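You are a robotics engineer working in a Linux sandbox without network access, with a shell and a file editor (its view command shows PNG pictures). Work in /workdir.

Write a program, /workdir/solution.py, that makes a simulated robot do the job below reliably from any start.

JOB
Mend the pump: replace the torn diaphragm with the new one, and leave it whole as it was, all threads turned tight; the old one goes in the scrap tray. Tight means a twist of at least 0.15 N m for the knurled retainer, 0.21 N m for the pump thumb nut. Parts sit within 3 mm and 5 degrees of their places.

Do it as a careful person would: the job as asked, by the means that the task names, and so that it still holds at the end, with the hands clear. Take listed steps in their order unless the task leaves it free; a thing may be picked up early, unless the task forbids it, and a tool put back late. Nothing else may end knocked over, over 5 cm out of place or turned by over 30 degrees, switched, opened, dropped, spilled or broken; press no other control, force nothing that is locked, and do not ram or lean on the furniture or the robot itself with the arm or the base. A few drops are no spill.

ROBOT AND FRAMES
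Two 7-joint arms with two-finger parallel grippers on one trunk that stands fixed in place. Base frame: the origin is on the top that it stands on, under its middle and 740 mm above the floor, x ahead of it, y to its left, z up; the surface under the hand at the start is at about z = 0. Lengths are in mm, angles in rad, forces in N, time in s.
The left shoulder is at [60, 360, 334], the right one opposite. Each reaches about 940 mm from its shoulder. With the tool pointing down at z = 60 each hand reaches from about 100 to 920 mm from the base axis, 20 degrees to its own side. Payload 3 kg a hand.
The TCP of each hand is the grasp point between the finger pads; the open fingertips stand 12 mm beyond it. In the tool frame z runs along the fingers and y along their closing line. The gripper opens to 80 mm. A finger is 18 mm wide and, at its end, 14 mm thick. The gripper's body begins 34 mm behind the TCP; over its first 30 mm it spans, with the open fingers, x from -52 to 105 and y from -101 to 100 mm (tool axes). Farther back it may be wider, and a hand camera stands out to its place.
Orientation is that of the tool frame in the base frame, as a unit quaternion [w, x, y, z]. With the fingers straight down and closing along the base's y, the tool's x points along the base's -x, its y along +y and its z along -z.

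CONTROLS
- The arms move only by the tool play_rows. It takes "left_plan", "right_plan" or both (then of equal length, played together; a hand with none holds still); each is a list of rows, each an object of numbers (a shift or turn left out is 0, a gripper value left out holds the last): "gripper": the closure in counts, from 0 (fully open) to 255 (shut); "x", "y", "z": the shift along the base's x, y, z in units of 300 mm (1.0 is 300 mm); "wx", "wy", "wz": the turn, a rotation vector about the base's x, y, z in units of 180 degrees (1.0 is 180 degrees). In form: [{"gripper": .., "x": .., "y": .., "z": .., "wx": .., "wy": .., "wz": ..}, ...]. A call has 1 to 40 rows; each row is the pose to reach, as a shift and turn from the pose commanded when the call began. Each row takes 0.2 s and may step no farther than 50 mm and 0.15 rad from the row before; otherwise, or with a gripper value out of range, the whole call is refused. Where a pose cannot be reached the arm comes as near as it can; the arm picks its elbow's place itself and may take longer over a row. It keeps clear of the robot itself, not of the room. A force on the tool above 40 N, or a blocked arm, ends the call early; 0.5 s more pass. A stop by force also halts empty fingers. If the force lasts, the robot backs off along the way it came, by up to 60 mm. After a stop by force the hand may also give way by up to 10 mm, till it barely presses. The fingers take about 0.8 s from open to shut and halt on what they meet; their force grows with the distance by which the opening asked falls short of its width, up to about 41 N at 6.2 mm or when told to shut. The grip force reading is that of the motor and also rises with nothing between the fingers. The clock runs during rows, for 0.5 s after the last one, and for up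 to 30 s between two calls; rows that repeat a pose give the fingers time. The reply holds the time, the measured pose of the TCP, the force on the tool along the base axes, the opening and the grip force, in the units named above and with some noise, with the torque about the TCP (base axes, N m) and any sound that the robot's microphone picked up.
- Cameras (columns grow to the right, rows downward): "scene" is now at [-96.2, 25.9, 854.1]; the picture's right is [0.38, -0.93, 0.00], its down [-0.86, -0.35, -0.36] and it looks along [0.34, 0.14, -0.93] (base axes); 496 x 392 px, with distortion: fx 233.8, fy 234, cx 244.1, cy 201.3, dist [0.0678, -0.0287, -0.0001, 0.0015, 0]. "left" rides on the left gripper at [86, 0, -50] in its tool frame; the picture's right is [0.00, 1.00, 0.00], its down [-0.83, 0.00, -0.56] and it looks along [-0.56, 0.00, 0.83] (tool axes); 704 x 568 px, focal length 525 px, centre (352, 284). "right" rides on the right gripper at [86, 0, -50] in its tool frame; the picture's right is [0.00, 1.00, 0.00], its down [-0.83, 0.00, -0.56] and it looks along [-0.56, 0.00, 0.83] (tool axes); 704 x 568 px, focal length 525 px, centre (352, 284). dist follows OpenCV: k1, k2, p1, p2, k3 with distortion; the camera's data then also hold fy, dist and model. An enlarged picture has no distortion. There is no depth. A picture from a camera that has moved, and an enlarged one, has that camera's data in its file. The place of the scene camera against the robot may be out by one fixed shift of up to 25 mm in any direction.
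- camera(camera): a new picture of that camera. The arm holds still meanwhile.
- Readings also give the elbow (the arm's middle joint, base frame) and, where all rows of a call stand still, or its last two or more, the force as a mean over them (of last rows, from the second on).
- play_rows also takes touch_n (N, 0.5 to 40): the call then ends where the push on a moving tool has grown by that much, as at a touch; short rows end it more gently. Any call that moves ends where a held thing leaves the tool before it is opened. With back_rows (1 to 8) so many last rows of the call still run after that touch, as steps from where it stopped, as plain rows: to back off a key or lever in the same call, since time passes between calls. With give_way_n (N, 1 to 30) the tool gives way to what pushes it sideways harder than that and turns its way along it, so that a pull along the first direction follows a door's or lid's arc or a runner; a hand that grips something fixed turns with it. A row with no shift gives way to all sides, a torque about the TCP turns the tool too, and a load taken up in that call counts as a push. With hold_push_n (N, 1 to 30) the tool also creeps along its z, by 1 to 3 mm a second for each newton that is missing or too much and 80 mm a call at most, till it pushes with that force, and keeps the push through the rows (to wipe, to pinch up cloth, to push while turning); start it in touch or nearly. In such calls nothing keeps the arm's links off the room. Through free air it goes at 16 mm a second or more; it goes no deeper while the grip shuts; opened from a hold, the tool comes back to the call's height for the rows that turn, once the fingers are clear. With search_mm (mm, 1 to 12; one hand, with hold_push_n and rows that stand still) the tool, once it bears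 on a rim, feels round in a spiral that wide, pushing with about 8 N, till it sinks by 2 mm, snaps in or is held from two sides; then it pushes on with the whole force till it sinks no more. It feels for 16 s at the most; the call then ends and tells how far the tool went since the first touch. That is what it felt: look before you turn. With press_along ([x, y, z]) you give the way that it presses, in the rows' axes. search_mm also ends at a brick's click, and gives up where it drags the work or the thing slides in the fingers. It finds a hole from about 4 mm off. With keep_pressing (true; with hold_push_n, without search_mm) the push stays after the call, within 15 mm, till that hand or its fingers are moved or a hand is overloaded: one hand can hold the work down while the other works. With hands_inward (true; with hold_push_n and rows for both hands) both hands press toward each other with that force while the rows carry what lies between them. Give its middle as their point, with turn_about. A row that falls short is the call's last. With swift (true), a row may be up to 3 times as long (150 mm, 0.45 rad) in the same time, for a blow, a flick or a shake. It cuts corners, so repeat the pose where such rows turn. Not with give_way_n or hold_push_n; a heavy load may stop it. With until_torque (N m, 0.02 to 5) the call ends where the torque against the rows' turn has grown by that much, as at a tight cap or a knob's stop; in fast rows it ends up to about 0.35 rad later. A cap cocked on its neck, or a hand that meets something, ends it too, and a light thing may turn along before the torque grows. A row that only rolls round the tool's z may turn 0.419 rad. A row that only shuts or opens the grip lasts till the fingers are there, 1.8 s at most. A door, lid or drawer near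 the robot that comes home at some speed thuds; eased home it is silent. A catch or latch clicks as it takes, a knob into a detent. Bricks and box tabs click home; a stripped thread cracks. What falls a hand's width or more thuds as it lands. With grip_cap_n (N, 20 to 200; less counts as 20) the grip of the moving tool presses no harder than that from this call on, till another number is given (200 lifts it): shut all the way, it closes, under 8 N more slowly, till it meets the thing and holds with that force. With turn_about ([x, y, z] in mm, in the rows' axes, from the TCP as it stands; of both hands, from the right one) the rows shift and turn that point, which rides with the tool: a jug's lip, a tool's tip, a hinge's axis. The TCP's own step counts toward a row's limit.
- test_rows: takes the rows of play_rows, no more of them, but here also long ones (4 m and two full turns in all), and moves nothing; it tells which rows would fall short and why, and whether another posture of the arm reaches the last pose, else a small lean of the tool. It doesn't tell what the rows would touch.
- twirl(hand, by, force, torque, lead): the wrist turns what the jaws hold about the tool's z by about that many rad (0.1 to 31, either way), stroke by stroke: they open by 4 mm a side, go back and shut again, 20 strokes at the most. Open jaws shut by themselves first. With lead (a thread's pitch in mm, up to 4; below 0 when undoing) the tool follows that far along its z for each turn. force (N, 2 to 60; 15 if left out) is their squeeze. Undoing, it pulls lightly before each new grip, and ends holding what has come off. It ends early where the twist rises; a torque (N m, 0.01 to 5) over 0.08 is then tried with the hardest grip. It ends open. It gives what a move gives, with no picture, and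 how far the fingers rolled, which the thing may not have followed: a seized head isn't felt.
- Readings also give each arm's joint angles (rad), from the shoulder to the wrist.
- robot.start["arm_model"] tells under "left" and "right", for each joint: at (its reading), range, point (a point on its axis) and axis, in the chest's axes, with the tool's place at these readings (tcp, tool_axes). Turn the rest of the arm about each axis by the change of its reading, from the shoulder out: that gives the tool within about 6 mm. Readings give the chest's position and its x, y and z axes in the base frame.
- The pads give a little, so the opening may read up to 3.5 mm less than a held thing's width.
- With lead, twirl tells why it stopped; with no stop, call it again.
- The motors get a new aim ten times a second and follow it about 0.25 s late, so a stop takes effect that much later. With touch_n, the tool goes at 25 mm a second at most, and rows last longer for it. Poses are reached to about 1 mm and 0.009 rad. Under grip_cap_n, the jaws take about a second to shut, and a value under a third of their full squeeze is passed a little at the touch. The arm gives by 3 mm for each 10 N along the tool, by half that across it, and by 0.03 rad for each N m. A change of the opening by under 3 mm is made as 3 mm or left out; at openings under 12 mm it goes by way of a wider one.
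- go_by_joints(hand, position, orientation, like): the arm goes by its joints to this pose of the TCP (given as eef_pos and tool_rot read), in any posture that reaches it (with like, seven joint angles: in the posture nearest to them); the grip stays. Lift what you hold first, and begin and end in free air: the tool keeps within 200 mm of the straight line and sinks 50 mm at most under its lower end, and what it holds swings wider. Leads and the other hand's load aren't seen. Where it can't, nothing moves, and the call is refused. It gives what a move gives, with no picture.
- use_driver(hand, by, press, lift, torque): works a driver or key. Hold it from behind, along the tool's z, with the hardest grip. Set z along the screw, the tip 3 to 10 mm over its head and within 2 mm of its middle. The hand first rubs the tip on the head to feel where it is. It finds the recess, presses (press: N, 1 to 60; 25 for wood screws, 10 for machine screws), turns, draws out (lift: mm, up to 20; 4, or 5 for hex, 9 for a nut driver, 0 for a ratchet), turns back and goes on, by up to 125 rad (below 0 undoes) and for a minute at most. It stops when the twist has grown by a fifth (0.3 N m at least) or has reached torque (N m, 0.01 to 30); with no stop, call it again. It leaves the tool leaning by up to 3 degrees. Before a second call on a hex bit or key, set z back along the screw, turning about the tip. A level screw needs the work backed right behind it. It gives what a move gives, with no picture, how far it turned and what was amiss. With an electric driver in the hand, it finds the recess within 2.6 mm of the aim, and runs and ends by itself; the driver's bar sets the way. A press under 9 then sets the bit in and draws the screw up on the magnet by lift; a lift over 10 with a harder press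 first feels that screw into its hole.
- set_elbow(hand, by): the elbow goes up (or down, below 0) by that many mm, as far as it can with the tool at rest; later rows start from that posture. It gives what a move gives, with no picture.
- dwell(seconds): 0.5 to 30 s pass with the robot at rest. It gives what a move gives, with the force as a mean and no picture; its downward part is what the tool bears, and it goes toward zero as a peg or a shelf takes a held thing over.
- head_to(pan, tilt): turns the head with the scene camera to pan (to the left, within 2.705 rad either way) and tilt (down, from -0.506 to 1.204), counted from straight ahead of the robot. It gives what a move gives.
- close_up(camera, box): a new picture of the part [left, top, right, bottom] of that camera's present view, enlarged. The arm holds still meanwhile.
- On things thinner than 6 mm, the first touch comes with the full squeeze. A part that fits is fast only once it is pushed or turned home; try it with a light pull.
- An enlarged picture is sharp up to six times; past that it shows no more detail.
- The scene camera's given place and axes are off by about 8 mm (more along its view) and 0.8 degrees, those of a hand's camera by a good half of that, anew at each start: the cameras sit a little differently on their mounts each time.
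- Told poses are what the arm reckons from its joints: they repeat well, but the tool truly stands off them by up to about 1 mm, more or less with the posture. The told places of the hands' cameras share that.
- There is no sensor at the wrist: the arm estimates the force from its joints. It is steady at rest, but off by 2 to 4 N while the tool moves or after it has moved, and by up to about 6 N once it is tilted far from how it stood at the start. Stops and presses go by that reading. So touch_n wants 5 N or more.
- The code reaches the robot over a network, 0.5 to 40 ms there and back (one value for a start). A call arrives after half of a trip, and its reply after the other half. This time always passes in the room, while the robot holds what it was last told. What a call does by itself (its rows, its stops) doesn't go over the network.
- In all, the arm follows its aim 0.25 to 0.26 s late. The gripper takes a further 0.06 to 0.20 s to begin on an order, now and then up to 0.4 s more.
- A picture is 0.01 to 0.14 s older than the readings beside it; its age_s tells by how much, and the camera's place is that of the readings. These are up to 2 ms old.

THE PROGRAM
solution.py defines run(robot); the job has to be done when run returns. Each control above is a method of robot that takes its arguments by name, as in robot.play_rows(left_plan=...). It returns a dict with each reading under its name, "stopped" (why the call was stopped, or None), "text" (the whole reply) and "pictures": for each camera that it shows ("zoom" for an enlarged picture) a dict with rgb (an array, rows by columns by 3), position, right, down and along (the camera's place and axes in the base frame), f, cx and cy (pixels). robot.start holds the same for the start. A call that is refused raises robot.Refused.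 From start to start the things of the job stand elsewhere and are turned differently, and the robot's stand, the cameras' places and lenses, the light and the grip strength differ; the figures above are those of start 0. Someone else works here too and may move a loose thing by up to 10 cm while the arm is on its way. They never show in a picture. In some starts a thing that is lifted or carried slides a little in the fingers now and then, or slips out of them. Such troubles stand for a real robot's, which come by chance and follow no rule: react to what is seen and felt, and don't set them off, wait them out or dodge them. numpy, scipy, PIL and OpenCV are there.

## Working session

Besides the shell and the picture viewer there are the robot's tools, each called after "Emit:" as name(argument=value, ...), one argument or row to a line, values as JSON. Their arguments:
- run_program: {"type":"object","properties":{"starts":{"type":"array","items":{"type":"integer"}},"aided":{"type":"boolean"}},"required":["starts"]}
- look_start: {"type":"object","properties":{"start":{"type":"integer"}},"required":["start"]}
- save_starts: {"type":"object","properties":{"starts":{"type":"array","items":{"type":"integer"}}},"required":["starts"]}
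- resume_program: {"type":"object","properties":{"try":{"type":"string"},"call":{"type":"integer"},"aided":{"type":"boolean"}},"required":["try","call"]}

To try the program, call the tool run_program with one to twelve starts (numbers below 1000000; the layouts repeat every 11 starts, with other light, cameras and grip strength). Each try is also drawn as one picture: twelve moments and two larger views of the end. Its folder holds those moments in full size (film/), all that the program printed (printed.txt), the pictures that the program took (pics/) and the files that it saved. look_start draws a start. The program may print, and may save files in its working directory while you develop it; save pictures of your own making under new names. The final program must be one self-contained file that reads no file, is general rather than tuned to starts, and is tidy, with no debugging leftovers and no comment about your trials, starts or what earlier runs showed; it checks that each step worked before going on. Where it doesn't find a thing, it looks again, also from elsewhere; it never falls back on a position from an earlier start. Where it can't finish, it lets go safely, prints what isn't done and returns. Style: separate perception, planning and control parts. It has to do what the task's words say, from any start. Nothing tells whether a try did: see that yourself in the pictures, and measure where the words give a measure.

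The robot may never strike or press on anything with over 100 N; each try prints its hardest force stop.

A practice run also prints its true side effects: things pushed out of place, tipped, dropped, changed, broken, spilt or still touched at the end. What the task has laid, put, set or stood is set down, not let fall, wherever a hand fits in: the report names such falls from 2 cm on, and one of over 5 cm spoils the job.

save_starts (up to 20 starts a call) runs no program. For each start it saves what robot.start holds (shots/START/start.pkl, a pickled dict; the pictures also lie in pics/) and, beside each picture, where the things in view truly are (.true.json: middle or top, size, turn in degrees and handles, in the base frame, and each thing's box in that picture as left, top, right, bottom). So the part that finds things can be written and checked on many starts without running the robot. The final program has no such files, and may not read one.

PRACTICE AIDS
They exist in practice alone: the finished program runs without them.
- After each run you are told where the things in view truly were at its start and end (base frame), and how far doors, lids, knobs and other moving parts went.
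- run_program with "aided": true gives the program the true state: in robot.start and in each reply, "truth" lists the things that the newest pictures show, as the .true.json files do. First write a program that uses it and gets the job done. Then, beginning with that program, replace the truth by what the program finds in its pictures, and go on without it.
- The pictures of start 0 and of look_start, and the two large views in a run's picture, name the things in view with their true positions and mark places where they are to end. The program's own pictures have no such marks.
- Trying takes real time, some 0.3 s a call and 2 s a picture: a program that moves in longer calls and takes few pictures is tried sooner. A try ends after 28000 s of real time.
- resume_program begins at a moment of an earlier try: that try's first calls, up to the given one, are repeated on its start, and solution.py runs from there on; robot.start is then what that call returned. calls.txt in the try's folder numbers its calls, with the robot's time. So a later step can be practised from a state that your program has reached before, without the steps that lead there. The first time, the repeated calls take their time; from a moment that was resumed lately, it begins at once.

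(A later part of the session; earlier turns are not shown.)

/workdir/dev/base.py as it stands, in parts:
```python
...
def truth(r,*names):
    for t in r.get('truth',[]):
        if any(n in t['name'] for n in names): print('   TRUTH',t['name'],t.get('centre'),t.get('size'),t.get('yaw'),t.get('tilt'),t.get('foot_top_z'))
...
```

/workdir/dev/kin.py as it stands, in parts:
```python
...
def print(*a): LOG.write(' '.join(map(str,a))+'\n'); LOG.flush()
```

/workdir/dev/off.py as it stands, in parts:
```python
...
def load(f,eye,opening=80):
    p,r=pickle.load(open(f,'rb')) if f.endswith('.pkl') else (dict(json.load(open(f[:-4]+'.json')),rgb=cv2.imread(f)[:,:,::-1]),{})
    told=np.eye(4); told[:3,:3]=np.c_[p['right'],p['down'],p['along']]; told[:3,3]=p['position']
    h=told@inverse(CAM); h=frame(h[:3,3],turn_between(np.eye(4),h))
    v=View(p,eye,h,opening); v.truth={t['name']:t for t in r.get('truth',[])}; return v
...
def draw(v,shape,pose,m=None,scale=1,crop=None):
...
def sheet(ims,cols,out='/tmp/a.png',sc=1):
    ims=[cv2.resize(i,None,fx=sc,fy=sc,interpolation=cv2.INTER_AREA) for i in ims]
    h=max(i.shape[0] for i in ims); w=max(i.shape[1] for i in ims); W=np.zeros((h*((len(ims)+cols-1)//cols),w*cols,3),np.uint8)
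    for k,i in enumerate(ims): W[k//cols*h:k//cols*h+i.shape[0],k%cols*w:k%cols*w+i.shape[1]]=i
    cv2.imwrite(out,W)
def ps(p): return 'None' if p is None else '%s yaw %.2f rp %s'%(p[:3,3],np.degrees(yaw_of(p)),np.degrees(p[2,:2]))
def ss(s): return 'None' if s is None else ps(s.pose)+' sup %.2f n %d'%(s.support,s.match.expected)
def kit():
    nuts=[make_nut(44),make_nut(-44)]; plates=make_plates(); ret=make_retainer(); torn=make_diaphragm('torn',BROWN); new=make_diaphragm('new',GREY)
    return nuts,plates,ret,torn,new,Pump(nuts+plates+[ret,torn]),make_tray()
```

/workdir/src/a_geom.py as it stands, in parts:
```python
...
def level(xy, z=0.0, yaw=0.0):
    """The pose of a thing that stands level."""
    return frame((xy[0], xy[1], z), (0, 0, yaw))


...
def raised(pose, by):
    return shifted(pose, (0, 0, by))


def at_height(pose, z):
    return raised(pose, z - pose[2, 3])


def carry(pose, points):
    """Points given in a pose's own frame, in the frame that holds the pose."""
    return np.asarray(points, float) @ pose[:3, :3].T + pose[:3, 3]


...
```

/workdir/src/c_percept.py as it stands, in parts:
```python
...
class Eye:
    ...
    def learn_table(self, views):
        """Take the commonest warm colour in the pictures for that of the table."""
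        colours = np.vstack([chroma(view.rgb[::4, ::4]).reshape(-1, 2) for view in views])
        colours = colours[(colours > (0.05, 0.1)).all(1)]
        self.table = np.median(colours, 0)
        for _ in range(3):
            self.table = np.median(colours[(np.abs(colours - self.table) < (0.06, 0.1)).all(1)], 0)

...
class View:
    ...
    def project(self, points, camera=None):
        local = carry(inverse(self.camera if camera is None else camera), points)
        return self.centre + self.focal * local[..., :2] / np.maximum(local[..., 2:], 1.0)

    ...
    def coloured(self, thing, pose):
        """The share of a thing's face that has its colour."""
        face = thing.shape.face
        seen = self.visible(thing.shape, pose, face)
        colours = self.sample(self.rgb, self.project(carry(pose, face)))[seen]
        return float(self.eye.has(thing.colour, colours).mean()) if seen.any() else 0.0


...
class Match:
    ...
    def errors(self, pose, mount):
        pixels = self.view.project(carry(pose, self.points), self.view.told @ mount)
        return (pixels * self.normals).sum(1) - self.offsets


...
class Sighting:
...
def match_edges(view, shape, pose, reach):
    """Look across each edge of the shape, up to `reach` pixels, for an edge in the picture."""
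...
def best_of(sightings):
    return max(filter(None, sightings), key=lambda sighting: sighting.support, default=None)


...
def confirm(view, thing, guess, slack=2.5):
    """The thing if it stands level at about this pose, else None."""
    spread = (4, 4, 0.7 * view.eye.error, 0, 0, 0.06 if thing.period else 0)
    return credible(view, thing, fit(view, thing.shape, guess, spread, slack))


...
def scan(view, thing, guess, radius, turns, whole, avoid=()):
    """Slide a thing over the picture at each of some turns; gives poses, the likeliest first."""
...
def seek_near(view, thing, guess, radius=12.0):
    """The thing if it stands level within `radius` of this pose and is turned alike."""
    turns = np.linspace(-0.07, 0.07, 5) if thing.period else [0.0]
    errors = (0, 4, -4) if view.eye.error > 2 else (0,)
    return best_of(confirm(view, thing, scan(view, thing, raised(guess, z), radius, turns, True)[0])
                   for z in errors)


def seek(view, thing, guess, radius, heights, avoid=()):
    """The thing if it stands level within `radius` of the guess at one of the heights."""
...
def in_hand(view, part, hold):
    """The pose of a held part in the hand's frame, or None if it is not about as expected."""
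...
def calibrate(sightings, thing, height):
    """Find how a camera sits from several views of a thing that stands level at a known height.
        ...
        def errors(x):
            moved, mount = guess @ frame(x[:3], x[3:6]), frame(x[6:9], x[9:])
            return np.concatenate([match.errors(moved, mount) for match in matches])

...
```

View /tmp/a.png

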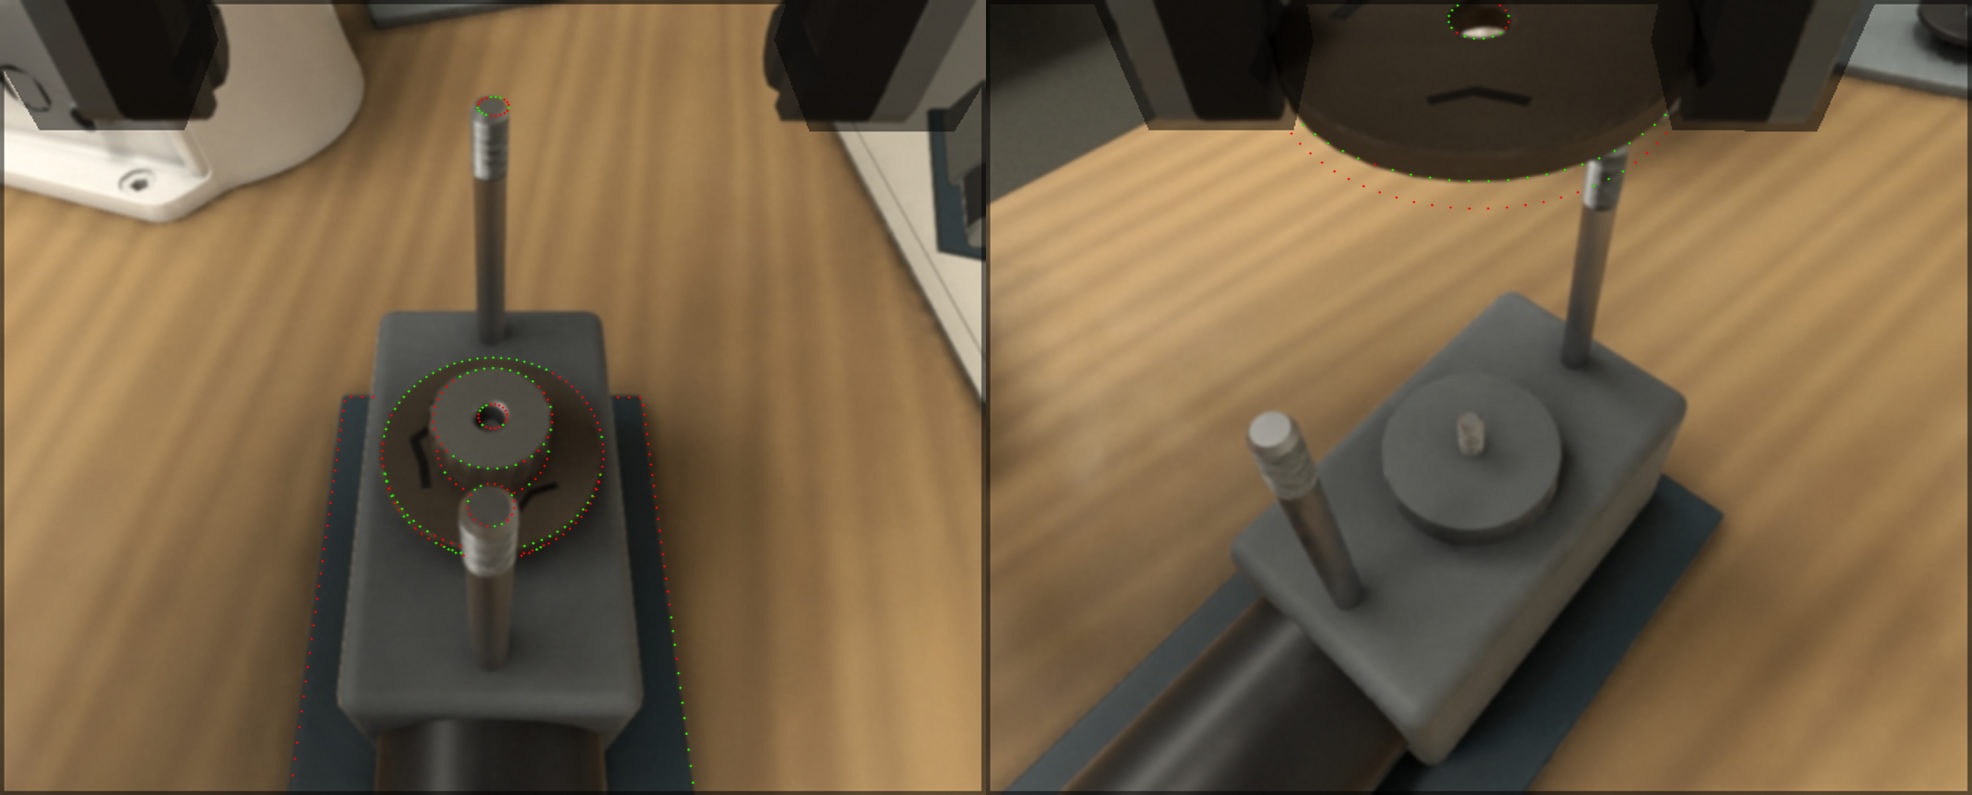

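```bash
cd /workdir && cat > /tmp/t7.py <<'EOF'
exec(open('/workdir/dev/off.py').read())
dirs=sorted(glob.glob('/workdir/runs/021_*')+glob.glob('/workdir/runs/022_*'),key=lambda d:int(d.split('start')[1])%11)
ims=[]
for d in dirs:
    nuts,plates,ret,torn,new,pump,tray=kit(); eye=Eye()
    A,B,M=(load(d+'/%s.pkl'%n,eye) for n in('surveyA','surveyB','motor')); eye.learn_table([A,B])
    T={**B.truth,**A.truth}
    t=time.time(); s=seek(A,pump,level((180,220),0,-1.57),160,[0]); t1=time.time()-t
    c=T['chamber plate']; print(d[-7:],'pump',ss(s),'true',c['centre'][:2],c['yaw'],round(t1,1))
    m=seek_near(M,pump,s.pose) if s else None; print('        motor',ss(m))
    t=time.time(); r=best_of([seek(v,tray,level((160,-110),0,0),120,[0]) for v in (A,B)]); print('        tray',ss(r),T.get('scrap tray',{}).get('centre'),T.get('scrap tray',{}).get('yaw'),round(time.time()-t,1))
    ims.append(draw(A,pump.shape,s.pose,s.match) if s else draw(A,pump.shape,level((0,0))))
sheet(ims,4,sc=.65)
EOF
python3 /tmp/t7.py
```

```text
start11 pump [190.91 208.06   1.9 ] yaw -131.00 rp [0. 0.] sup 0.81 n 541 true [192.0, 208.0] -131.0 1.8
        motor [189.91 207.19   0.3 ] yaw -131.11 rp [0. 0.] sup 0.67 n 287
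        tray [161.22 -64.92  -5.93] yaw -29.91 rp [0. 0.] sup 0.76 n 188 None None 0.6
start12 pump [133.38 186.35   2.  ] yaw -76.15 rp [0. 0.] sup 0.88 n 546 true [133.0, 185.0] -76.0 1.8
        motor [130.81 184.21   2.24] yaw -76.14 rp [0. 0.] sup 0.62 n 273
        tray [ 180.3  -116.24   -0.03] yaw -12.26 rp [0. 0.] sup 0.92 n 140 None None 0.6
start13 pump [161.14 139.35   0.6 ] yaw -60.60 rp [0. 0.] sup 0.85 n 541 true [154.0, 139.0] -60.0 1.8
        motor None
        tray [ 143.69 -126.59    0.84] yaw -29.10 rp [0. 0.] sup 0.71 n 130 None None 0.7
start14 pump [190.98 181.42   0.67] yaw -47.20 rp [0. 0.] sup 0.82 n 503 true [195.0, 177.0] -47.0 1.8
        motor None
        tray [ 122.   -123.84   -1.07] yaw -7.49 rp [0. 0.] sup 0.63 n 154 None None 0.6
start15 pump [149.86 217.87 -11.05] yaw -150.52 rp [0. 0.] sup 0.88 n 587 true [151.0, 214.0] -150.0 1.8
        motor None
        tray [ 185.69 -101.27    4.35] yaw 16.66 rp [0. 0.] sup 0.78 n 179 None None 0.6
start16 pump [175.3  217.49  -5.12] yaw -105.92 rp [0. 0.] sup 0.90 n 539 true [173.0, 218.0] -106.0 1.8
        motor [175.07 222.28  -3.61] yaw -105.76 rp [0. 0.] sup 0.73 n 285
        tray [148.   -68.07  -6.32] yaw -9.47 rp [0. 0.] sup 0.65 n 191 None None 0.6
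start17 pump [182.11 191.47  -2.04] yaw -51.63 rp [0. 0.] sup 0.78 n 509 true [178.0, 190.0] -52.0 1.7
        motor [179.55 189.49  -0.51] yaw -51.56 rp [0. 0.] sup 0.59 n 285
        tray [ 149.6  -110.43    4.14] yaw -3.44 rp [0. 0.] sup 0.64 n 166 None None 0.6
start18 pump [154.64 196.49   0.12] yaw -98.29 rp [0. 0.] sup 0.90 n 541 true [154.0, 195.0] -99.0 1.8
        motor [150.59 197.24  -2.07] yaw -98.40 rp [0. 0.] sup 0.72 n 287
        tray [ 161.96 -100.23    5.8 ] yaw 20.63 rp [0. 0.] sup 0.75 n 180 None None 0.6
start19 pump [226.91 124.08  -2.62] yaw -82.81 rp [0. 0.] sup 0.85 n 519 true [229.0, 124.0] -83.0 1.8
        motor None
        tray [ 129.06 -133.96    1.43] yaw 0.01 rp [0. 0.] sup 0.76 n 146 None None 0.6
start20 pump [210.81 156.53  -6.83] yaw -119.54 rp [0. 0.] sup 0.85 n 509 true [210.0, 159.0] -120.0 1.8
        motor [214.14 159.88  -3.58] yaw -119.53 rp [0. 0.] sup 0.60 n 290
        tray [ 155.45 -104.64    0.04] yaw -16.03 rp [0. 0.] sup 0.64 n 141 None None 0.6
start21 pump [208.71 327.41   0.07] yaw -94.68 rp [0. 0.] sup 0.81 n 624 true [211.0, 327.0] -95.0 1.9
        motor [209.17 324.95  -0.38] yaw -94.72 rp [0. 0.] sup 0.53 n 287
        tray [ 158.52 -135.15   -5.31] yaw -6.81 rp [0. 0.] sup 0.66 n 126 None None 0.6
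```

View /tmp/a.png

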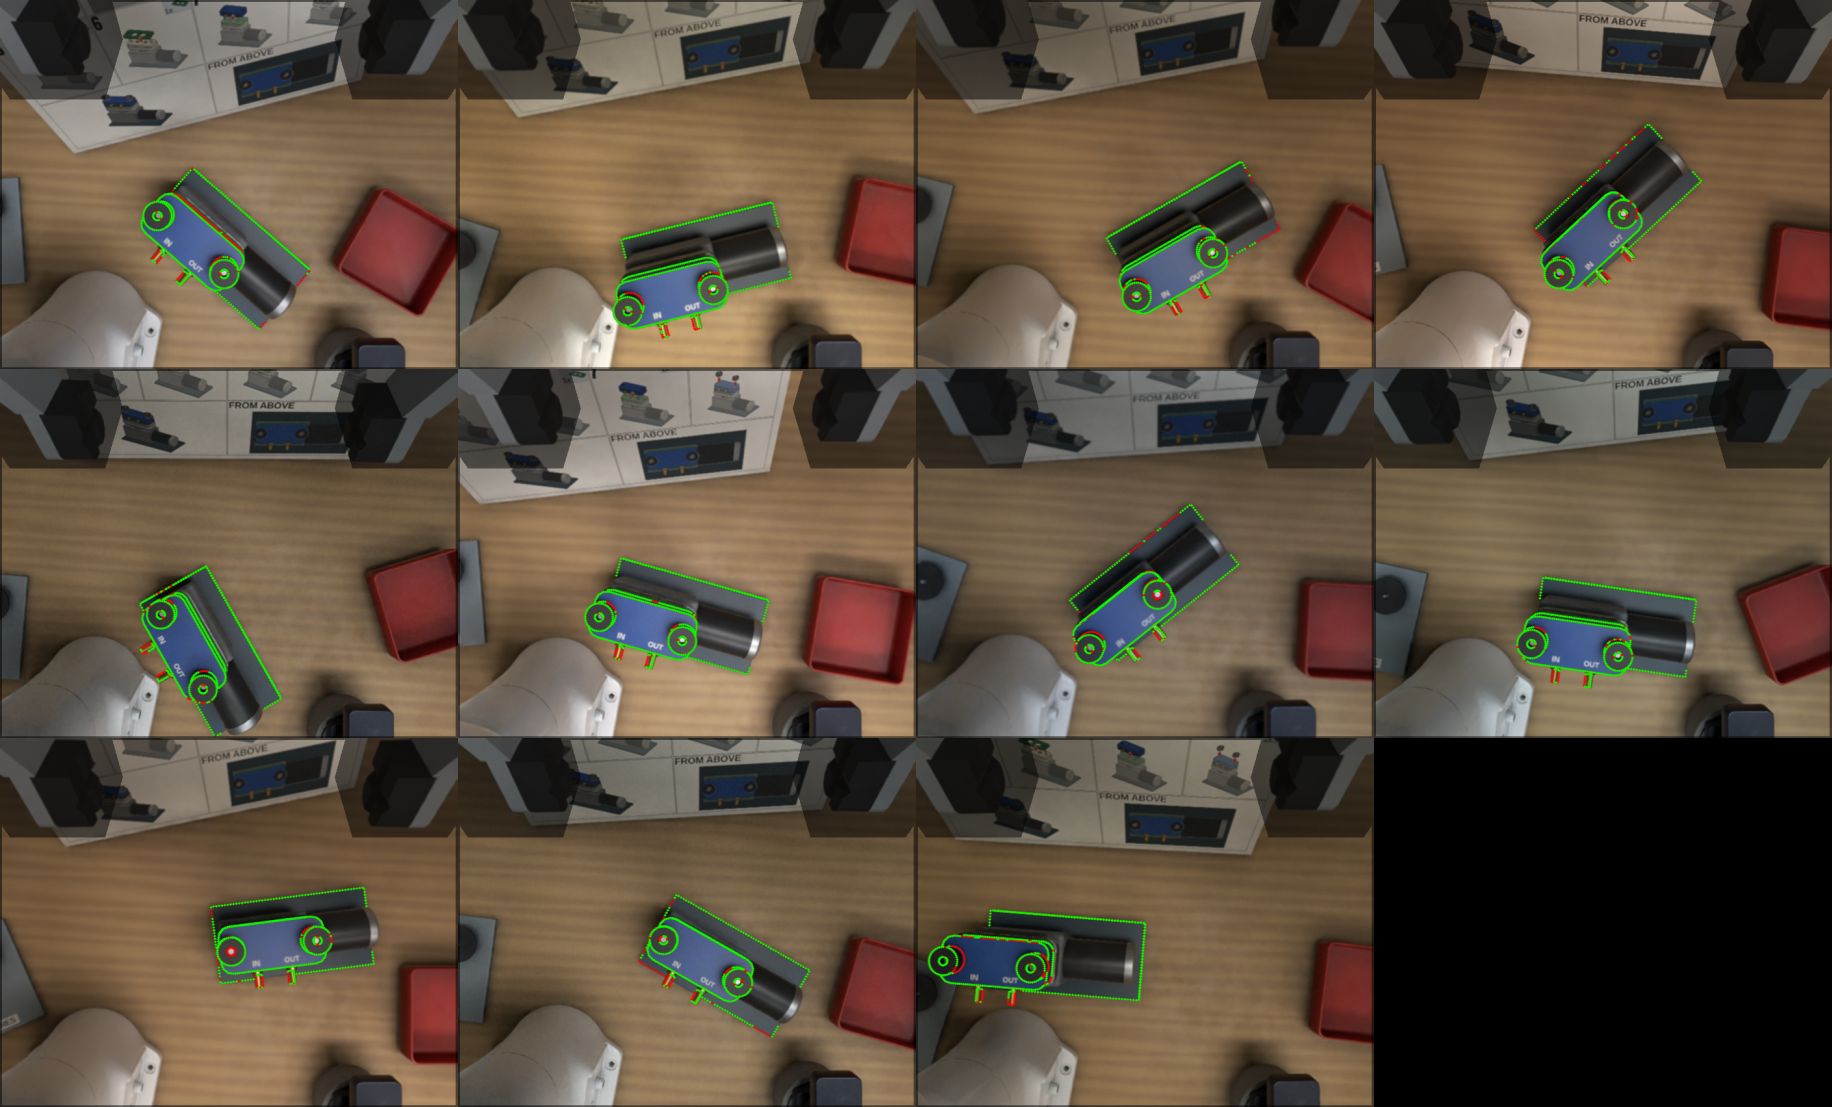

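```bash
cd /workdir && cat > /tmp/t8.py <<'EOF'
exec(open('/workdir/dev/off.py').read())
ims=[]
for d in ['022_start13','022_start14','021_start15','022_start19','022_start21','022_start17']:
    d='/workdir/runs/'+d
    nuts,plates,ret,torn,new,pump,tray=kit(); eye=Eye()
    A,B,M=(load(d+'/%s.pkl'%n,eye) for n in('surveyA','surveyB','motor')); eye.learn_table([A,B])
    s=seek(A,pump,level((180,220),0,-1.57),160,[0]); g=at_height(s.pose,0); out=[]
    for z in (0,4,-4):
        p=scan(M,pump,raised(g,z),12,np.linspace(-.07,.07,5),True)[0]
        f=fit(M,pump.shape,p,(4,4,3.5,0,0,.06),2.5); print(d[-7:],z,ps(p),'|',ss(f),M.coloured(pump,f.pose)); out.append(f)
    f=best_of(out); ims.append(draw(M,pump.shape,f.pose,f.match))
sheet(ims,3,sc=.9)
EOF
python3 /tmp/t8.py
```

```text
start13 0 [156.14 141.85   0.  ] yaw -60.60 rp [0. 0.] | [154.73 141.42  -0.41] yaw -59.61 rp [0. 0.] sup 0.17 n 276 1.0
start13 4 [158.64 139.35   4.  ] yaw -62.61 rp [0. 0.] | [156.19 139.78   4.55] yaw -62.10 rp [0. 0.] sup 0.30 n 252 0.0
start13 -4 [163.64 128.1   -4.  ] yaw -64.61 rp [0. 0.] | [163.68 127.35  -4.65] yaw -64.94 rp [0. 0.] sup 0.17 n 344 1.0
start14 0 [197.23 172.67   0.  ] yaw -47.20 rp [0. 0.] | [195.7  172.     0.01] yaw -46.08 rp [0. 0.] sup 0.52 n 286 1.0
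start14 4 [202.23 170.17   4.  ] yaw -51.21 rp [0. 0.] | [200.24 169.44   3.65] yaw -49.52 rp [0. 0.] sup 0.31 n 286 1.0
start14 -4 [193.48 176.42  -4.  ] yaw -47.20 rp [0. 0.] | [193.46 174.05  -2.03] yaw -46.98 rp [0. 0.] sup 0.47 n 290 1.0
start15 0 [138.61 210.37   0.  ] yaw -148.52 rp [0. 0.] | [139.54 210.78  -0.33] yaw -148.35 rp [0. 0.] sup 0.25 n 307 1.0
start15 4 [138.61 209.12   4.  ] yaw -150.52 rp [0. 0.] | [139.02 209.69   2.54] yaw -150.25 rp [0. 0.] sup 0.28 n 294 1.0
start15 -4 [142.36 212.87  -4.  ] yaw -148.52 rp [0. 0.] | [142.99 213.68  -5.05] yaw -148.79 rp [0. 0.] sup 0.31 n 316 1.0
start19 0 [230.66 112.83   0.  ] yaw -82.81 rp [0. 0.] | [231.86 113.78   0.83] yaw -82.94 rp [0. 0.] sup 0.38 n 304 1.0
start19 4 [230.66 114.08   4.  ] yaw -82.81 rp [0. 0.] | [231.06 114.03   3.86] yaw -82.94 rp [0. 0.] sup 0.41 n 286 1.0
start19 -4 [231.91 121.58  -4.  ] yaw -84.82 rp [0. 0.] | [231.93 121.38  -3.15] yaw -82.90 rp [0. 0.] sup 0.60 n 304 1.0
start21 0 [208.71 324.91   0.  ] yaw -94.68 rp [0. 0.] | [209.17 324.94  -0.4 ] yaw -94.71 rp [0. 0.] sup 0.52 n 287 1.0
start21 4 [207.46 318.66   4.  ] yaw -92.68 rp [0. 0.] | [208.16 317.43   4.06] yaw -93.19 rp [0. 0.] sup 0.36 n 287 1.0
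start21 -4 [208.71 328.66  -4.  ] yaw -94.68 rp [0. 0.] | [208.34 329.4   -4.79] yaw -94.64 rp [0. 0.] sup 0.48 n 295 1.0
start17 0 [182.11 188.97   0.  ] yaw -53.63 rp [0. 0.] | [179.61 189.4   -0.41] yaw -51.56 rp [0. 0.] sup 0.58 n 285 1.0
start17 4 [183.36 187.72   4.  ] yaw -51.63 rp [0. 0.] | [182.15 188.04   4.31] yaw -51.56 rp [0. 0.] sup 0.43 n 270 1.0
start17 -4 [178.36 193.97  -4.  ] yaw -51.63 rp [0. 0.] | [178.05 192.35  -2.84] yaw -51.57 rp [0. 0.] sup 0.41 n 287 1.0
```

View /tmp/a.png

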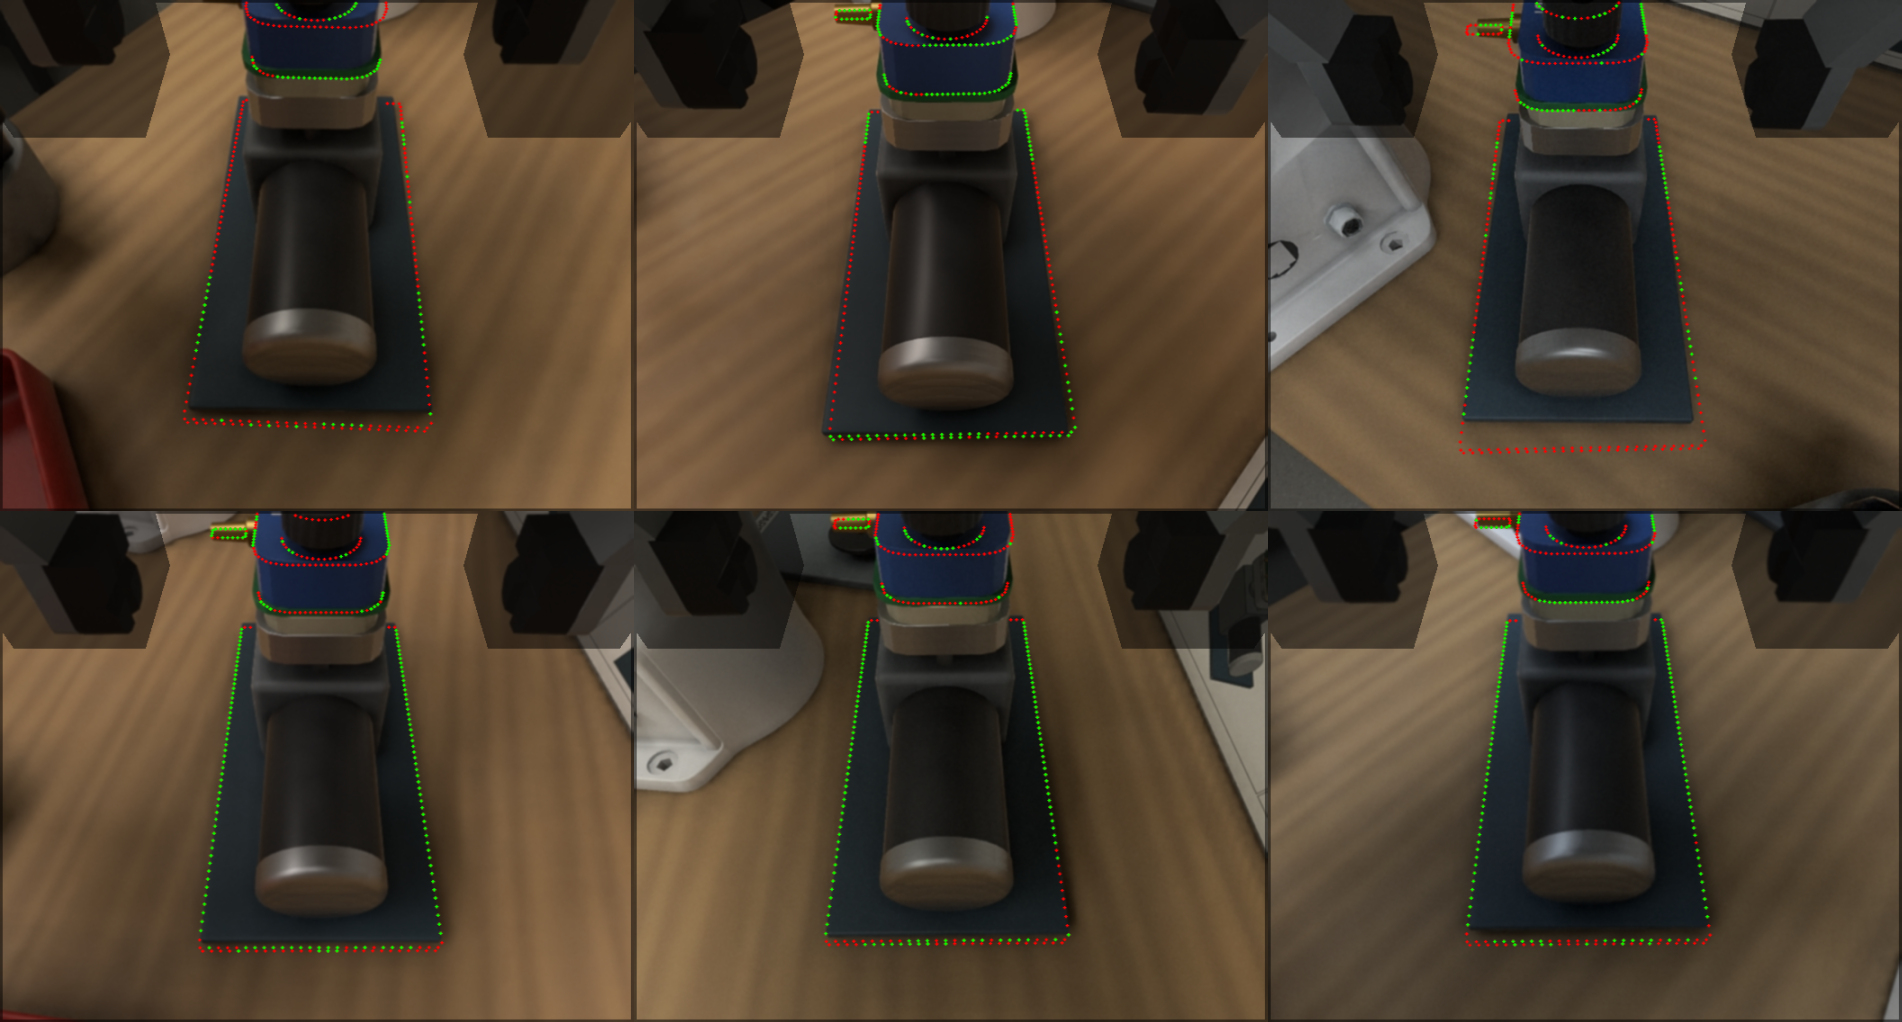

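```bash
cd /workdir && cat > /tmp/t9.py <<'EOF'
exec(open('/workdir/dev/off.py').read())
dirs=sorted(glob.glob('/workdir/runs/021_*')+glob.glob('/workdir/runs/022_*'),key=lambda d:int(d.split('start')[1])%11)
def back(v,m,pose):
    pts=m.points; e=m.errors(pose,v.eye.mount)
    for name,sel,n in (('y-',(pts[:,1]==-55),(0,-1,0)),('y+',pts[:,1]==55,(0,1,0)),('x-',pts[:,0]==-65,(-1,0,0)),('x+',pts[:,0]==155,(1,0,0))):
      for z in (0,6):
        s=sel&(pts[:,2]==z)
        if s.sum()<4: print(' '*17,end=''); continue
        d=((v.project(carry(pose,pts[s]+np.array(n)))-v.project(carry(pose,pts[s])))*m.normals[s]).sum(1)
        print('  %s z%d n%2d %5.2f'%(name,z,s.sum(),np.median(-e[s]/d)),end='')
    print()
for d in dirs:
    nuts,plates,ret,torn,new,pump,tray=kit(); eye=Eye()
    A,B=(load(d+'/%s.pkl'%n,eye) for n in('surveyA','surveyB')); eye.learn_table([A,B])
    s=seek(A,pump,level((180,220),0,-1.57),160,[0]); back(A,match_edges(A,pump.shape,s.pose,6),s.pose)
EOF
python3 /tmp/t9.py
cat > /tmp/t10.py <<'EOF'
exec(open('/workdir/dev/off.py').read())
nuts,plates,ret,torn,new,pump,tray=kit(); eye=Eye()
def R(n,name,op=80): return load('/workdir/runs/%s_start8/%s.pkl'%(n,name),eye,op)
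eye.mount,eye.table,P=pickle.load(open('/tmp/cal8.pkl','rb')); eye.error=.8
ims=[]
for r,n,p,z in(('012','nut0_up',nuts[0],15),('012','nut1_up',nuts[0],15),('014','ret_grip',ret,18),('014','ret_up',ret,17),('014','ret_off',ret,17),('015','on0',ret,17)):
    v=R(r,n,p.width); h=in_hand(v,p,level((0,0),-z)); s=fit(v,p.shape,v.hand@(level((0,0),-z) if h is None else h),(3,.7,3,.01,.08,0),1); print(n,ps(v.hand),'|',ps(h),s.support,s.match.expected,v.coloured(p,s.pose)); ims.append(draw(v,p.shape,s.pose,s.match))
for r,n,p,c in(('012','park330_-190',nuts[0],(300,-150)),('012','park450_-130',plates[0],(420,-150)),('013','park540_-130',plates[3],(500,-100)),('013','park350_-100',plates[1],(380,-130)),('013','park270_-110',plates[2],(300,-130)),('014','park300_-20',ret,(330,0))):
    v=R(r,n); t=time.time(); s=seek(v,p,level(c,0,-1.2),110,[0]); print(n,ss(s),round(time.time()-t,2)); ims.append(draw(v,p.shape,s.pose,s.match) if s else draw(v,p.shape,level(c,0,-1.2)))
sheet(ims,4,sc=.68)
EOF
python3 /tmp/t10.py
```

```text
                   y- z6 n20  0.47  y+ z0 n53 -0.00  y+ z6 n53  0.15                   x- z6 n11 -0.58                   x+ z6 n11  1.21
                   y- z6 n22  0.57  y+ z0 n53 -0.44  y+ z6 n53 -1.80                   x- z6 n 7 -0.25                   x+ z6 n12  0.63
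                   y- z6 n21  1.39  y+ z0 n53 -0.37  y+ z6 n53  0.03                   x- z6 n 7 -0.28                   x+ z6 n11  0.97
                   y- z6 n39 -0.03                   y+ z6 n53  1.15                   x- z6 n 8  1.55                   x+ z6 n12 -0.14
                   y- z6 n17  0.14  y+ z0 n53 -0.32  y+ z6 n53  0.09  x- z0 n27 -0.29  x- z6 n27 -0.09                   x+ z6 n 9 -0.27
                   y- z6 n22  0.53  y+ z0 n53 -0.39  y+ z6 n53 -0.08                   x- z6 n 7  0.35                   x+ z6 n11  0.08
                   y- z6 n38  0.09                   y+ z6 n53  0.64                   x- z6 n 8  0.71                   x+ z6 n12 -0.46
                   y- z6 n20  0.18  y+ z0 n53 -0.16  y+ z6 n53  0.31                   x- z6 n 8 -0.30                   x+ z6 n11  0.42
                   y- z6 n39  0.57                   y+ z6 n53  0.23                   x- z6 n27  0.96                   x+ z6 n12 -0.44
                   y- z6 n39  1.31                   y+ z6 n53 -0.27                   x- z6 n21  0.36                   x+ z6 n12  0.70
                   y- z6 n41  0.75  y+ z0 n53 -0.22  y+ z6 n53 -0.26                   x- z6 n 6  0.57  x+ z0 n27  0.05  x+ z6 n27  0.04
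nut0_up [234.46  80.33 169.14] yaw 7.10 rp [-0.23  0.1 ] | [  2.6   -0.03 -15.63] yaw 0.00 rp [5.3  0.01] 0.53125 32 1.0
nut1_up [223.13 167.72 168.26] yaw 7.09 rp [-0.38 -0.03] | None 0.0 26 1.0
ret_grip [229.28 124.4  101.03] yaw -125.78 rp [-0.02  0.55] | None 0.3090909090909091 55 1.0
ret_up [228.84 124.32 119.28] yaw -82.59 rp [-0.25  0.18] | None 0.39622641509433965 53 1.0
ret_off [229.12 124.41 108.85] yaw -39.71 rp [0.03 0.11] | [ -0.66  -0.03 -18.92] yaw 0.00 rp [ 2.59 -0.02] 0.875 56 1.0
on0 [228.27 124.73 106.09] yaw -40.51 rp [0.   0.09] | [ -0.62  -0.09 -18.99] yaw -0.00 rp [2.47 0.  ] 0.8421052631578947 57 1.0
park330_-190 [ 328.83 -190.13   -0.01] yaw -68.75 rp [0. 0.] sup 0.65 n 86 0.06
park450_-130 [ 448.15 -129.77    0.29] yaw -82.81 rp [0. 0.] sup 0.82 n 256 0.22
park540_-130 [ 539.28 -129.35    0.28] yaw -82.65 rp [0. 0.] sup 0.72 n 284 0.14
park350_-100 [350.1  -99.25  -0.03] yaw -83.14 rp [0. 0.] sup 0.93 n 299 0.13
park270_-110 [ 269.61 -109.17    0.74] yaw -82.74 rp [0. 0.] sup 0.84 n 264 0.14
park300_-20 None 0.05
```

View /tmp/a.png

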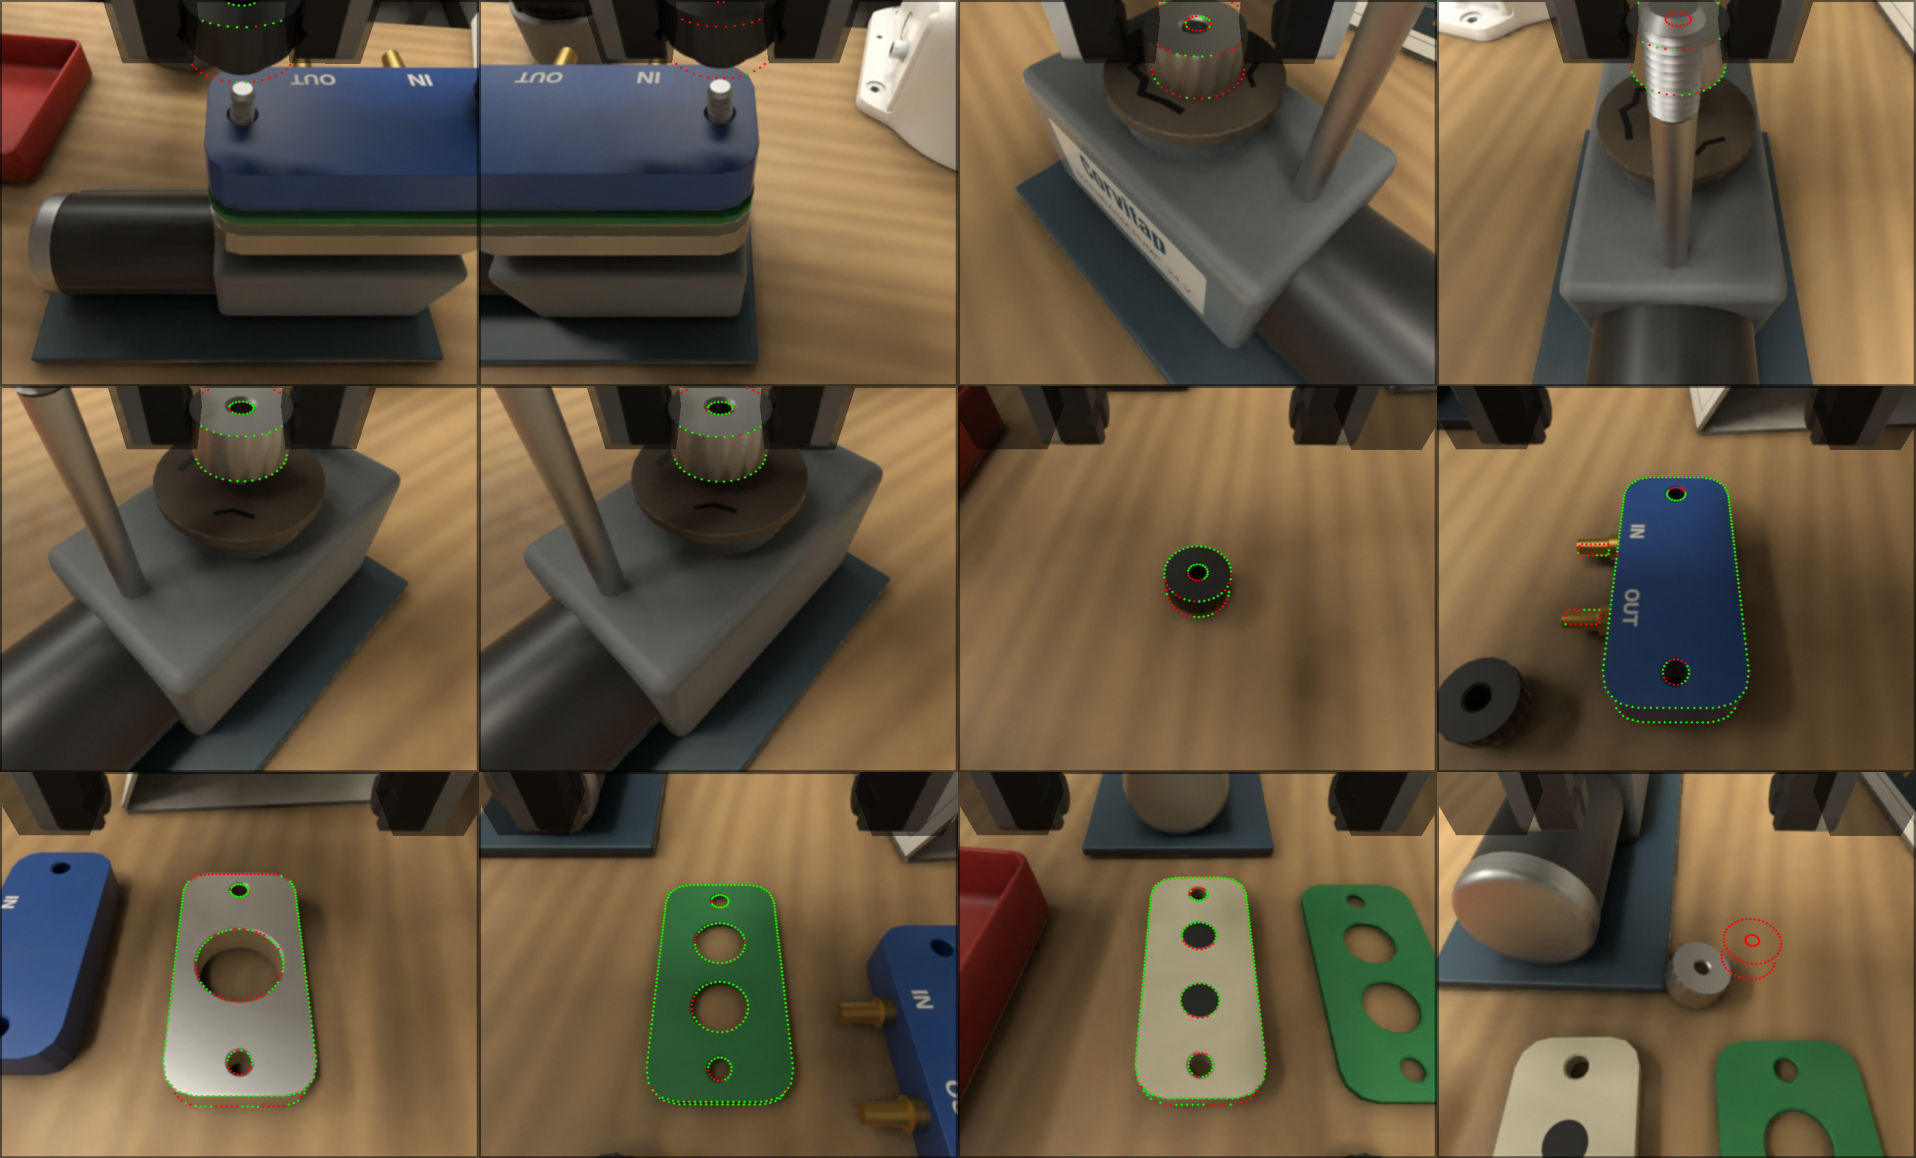

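```bash
cd /workdir && cat > /tmp/t11.py <<'EOF'
exec(open('/workdir/dev/off.py').read())
dirs=sorted(glob.glob('/workdir/runs/021_*')+glob.glob('/workdir/runs/022_*'),key=lambda d:int(d.split('start')[1])%11)
ims=[]
for d in dirs:
    nuts,plates,ret,torn,new,pump,tray=kit(); eye=Eye()
    V=[load(d+'/%s.pkl'%n,eye) for n in('board','l0','l1','l2','l3')]; eye.learn_table(V[:1])
    T=[v.truth['new diaphragm']['centre'] for v in V if 'new diaphragm' in v.truth][0]
    s=seek(V[0],new,level((200,490),20),150,[20]); print(d[-7:],T,eye.table,'board',ss(s))
    S=[]
    for v in V[1:]:
        r=seek(v,new,s.pose,30,[20]) if s else None; S.append(r); print('       ',ss(r))
    G=[r for r in S if r]
    if len(G)>1:
        P=calibrate(G,new,20); print('     cal',P[:2,3]-T[:2],eye.mount[:3,3], ss(confirm(V[-1],new,P)))
    if len(ims)<15: ims+=[draw(v,new.shape,r.pose,r.match) if r else draw(v,new.shape,level(T,20)) for v,r in zip(V,[s]+S)]
sheet(ims,5,sc=.55)
EOF
python3 /tmp/t11.py
```

```text
start11 [223.0, 505.0, 22.0] [0.19 0.27] board None
        None
        None
        None
        None
start12 [160.0, 484.0, 22.0] [0.21 0.33] board [161.32 490.81  18.76] yaw 0.00 rp [0. 0.] sup 0.83 n 142
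        [158.13 484.86  16.08] yaw 0.00 rp [0. 0.] sup 0.82 n 141
        [158.2  484.65  16.68] yaw 0.00 rp [0. 0.] sup 0.74 n 140
        [159.67 485.86  17.1 ] yaw 0.00 rp [0. 0.] sup 0.74 n 140
        [159.17 485.49  17.37] yaw 0.00 rp [0. 0.] sup 0.80 n 138
     cal [-0.17  0.35] [ 1.    1.77 -1.78] [159.96 484.42  20.07] yaw 0.00 rp [0. 0.] sup 0.78 n 138
start13 [217.0, 489.0, 22.0] [0.16 0.26] board [212.17 485.98  23.9 ] yaw 0.00 rp [0. 0.] sup 0.83 n 142
        [214.27 485.66  24.02] yaw 0.00 rp [0. 0.] sup 0.73 n 113
        [214.93 485.86  24.86] yaw 0.00 rp [0. 0.] sup 0.81 n 139
        [213.87 488.53  24.56] yaw 0.00 rp [0. 0.] sup 0.82 n 140
        [214.55 487.3   24.93] yaw 0.00 rp [0. 0.] sup 0.81 n 137
     cal [ 0.66 -0.92] [ 1.34 -5.26  1.95] [217.71 488.11  20.02] yaw 0.00 rp [0. 0.] sup 0.82 n 137
start14 [234.0, 503.0, 22.0] [0.23 0.33] board [233.45 500.24  15.89] yaw 0.00 rp [0. 0.] sup 0.85 n 141
        [231.92 499.75  17.94] yaw 0.00 rp [0. 0.] sup 0.65 n 129
        [231.41 498.29  15.78] yaw 0.00 rp [0. 0.] sup 0.67 n 139
        [228.11 500.7   16.26] yaw 0.00 rp [0. 0.] sup 0.71 n 140
        [229.51 499.48  16.84] yaw 0.00 rp [0. 0.] sup 0.74 n 137
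     cal [-1.34  0.43] [-1.02 -2.61 -4.09] [232.39 503.35  19.91] yaw 0.00 rp [0. 0.] sup 0.80 n 137
start15 [182.0, 499.0, 22.0] [0.23 0.28] board [181.83 498.07  20.14] yaw 0.00 rp [0. 0.] sup 0.82 n 141
        [183.88 498.6   22.29] yaw 0.00 rp [0. 0.] sup 0.81 n 139
        [183.38 499.71  23.07] yaw 0.00 rp [0. 0.] sup 0.83 n 139
        [183.87 498.41  23.14] yaw 0.00 rp [0. 0.] sup 0.83 n 139
        [184.87 499.49  23.45] yaw 0.00 rp [0. 0.] sup 0.80 n 137
     cal [0.28 0.21] [-1.87 -1.01  3.65] [182.55 499.23  20.1 ] yaw 0.00 rp [0. 0.] sup 0.80 n 137
start16 [232.0, 508.0, 22.0] [0.17 0.18] board [225.93 513.71  19.44] yaw 0.00 rp [0. 0.] sup 0.79 n 142
        [228.54 509.53  17.79] yaw 0.00 rp [0. 0.] sup 0.75 n 139
        [227.26 508.94  17.63] yaw 0.00 rp [0. 0.] sup 0.77 n 139
        [229.33 511.83  17.63] yaw 0.00 rp [0. 0.] sup 0.69 n 139
        [228.32 509.87  17.91] yaw 0.00 rp [0. 0.] sup 0.73 n 137
     cal [0.22 0.18] [ 3.7  -0.95 -1.97] [232.3  507.97  20.01] yaw 0.00 rp [0. 0.] sup 0.76 n 137
start17 [210.0, 470.0, 22.0] [0.19 0.25] board [213.68 470.22  22.75] yaw 0.00 rp [0. 0.] sup 0.78 n 141
        [209.71 465.42  20.02] yaw 0.00 rp [0. 0.] sup 0.87 n 102
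        [210.36 467.22  21.98] yaw 0.00 rp [0. 0.] sup 0.78 n 140
        [207.58 467.1   21.46] yaw 0.00 rp [0. 0.] sup 0.77 n 139
        [209.63 467.45  22.45] yaw 0.00 rp [0. 0.] sup 0.76 n 138
     cal [-0.49 -0.07] [-1.85 -3.06  1.11] [209.61 470.03  20.1 ] yaw 0.00 rp [0. 0.] sup 0.76 n 138
start18 [195.0, 464.0, 22.0] [0.14 0.25] board [193.1  461.41  15.1 ] yaw 0.00 rp [0. 0.] sup 0.83 n 142
        [193.03 458.22  14.87] yaw 0.00 rp [0. 0.] sup 0.55 n 122
        [192.17 456.12  14.6 ] yaw 0.00 rp [0. 0.] sup 0.78 n 139
        [187.59 459.06  14.27] yaw 0.00 rp [0. 0.] sup 0.69 n 140
        [189.36 456.72  15.17] yaw 0.00 rp [0. 0.] sup 0.75 n 138
     cal [-1.41 -1.03] [-2.24 -2.64 -7.63] [193.54 462.89  19.93] yaw 0.00 rp [0. 0.] sup 0.80 n 138
start19 [208.0, 511.0, 22.0] [0.28 0.34] board [209.68 506.84  15.55] yaw 0.00 rp [0. 0.] sup 0.71 n 141
        [207.39 504.35  12.5 ] yaw 0.00 rp [0. 0.] sup 0.69 n 140
        [208.53 503.66  12.21] yaw 0.00 rp [0. 0.] sup 0.71 n 140
        [204.1  505.38  12.67] yaw 0.00 rp [0. 0.] sup 0.80 n 139
        [205.84 503.55  12.47] yaw 0.00 rp [0. 0.] sup 0.82 n 138
     cal [ 0.01 -1.05] [-2.67 -0.9  -9.14] [207.96 509.88  19.91] yaw 0.00 rp [0. 0.] sup 0.85 n 138
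start20 [221.0, 490.0, 22.0] [0.12 0.22] board [222.58 489.28  19.96] yaw 0.00 rp [0. 0.] sup 0.82 n 141
        [224.   485.99  21.17] yaw 0.00 rp [0. 0.] sup 0.73 n 115
        [224.28 488.86  22.17] yaw 0.00 rp [0. 0.] sup 0.77 n 139
        [222.93 486.31  22.62] yaw 0.00 rp [0. 0.] sup 0.80 n 139
        [224.23 487.07  22.99] yaw 0.00 rp [0. 0.] sup 0.80 n 138
     cal [-0.32 -0.64] [-3.48 -1.15  2.99] [221.04 489.17  20.37] yaw 0.00 rp [0. 0.] sup 0.79 n 138
start21 [159.0, 479.0, 22.0] [0.22 0.33] board [161.01 479.28  15.4 ] yaw 0.00 rp [0. 0.] sup 0.81 n 141
        [157.31 476.33  14.48] yaw 0.00 rp [0. 0.] sup 0.65 n 141
        [157.71 473.88  14.15] yaw 0.00 rp [0. 0.] sup 0.71 n 140
        [155.23 475.48  13.93] yaw 0.00 rp [0. 0.] sup 0.74 n 140
        [156.07 474.61  15.39] yaw 0.00 rp [0. 0.] sup 0.77 n 138
     cal [-0.13 -0.87] [-0.21 -0.68 -5.87] [158.83 478.26  20.09] yaw 0.00 rp [0. 0.] sup 0.75 n 138
```

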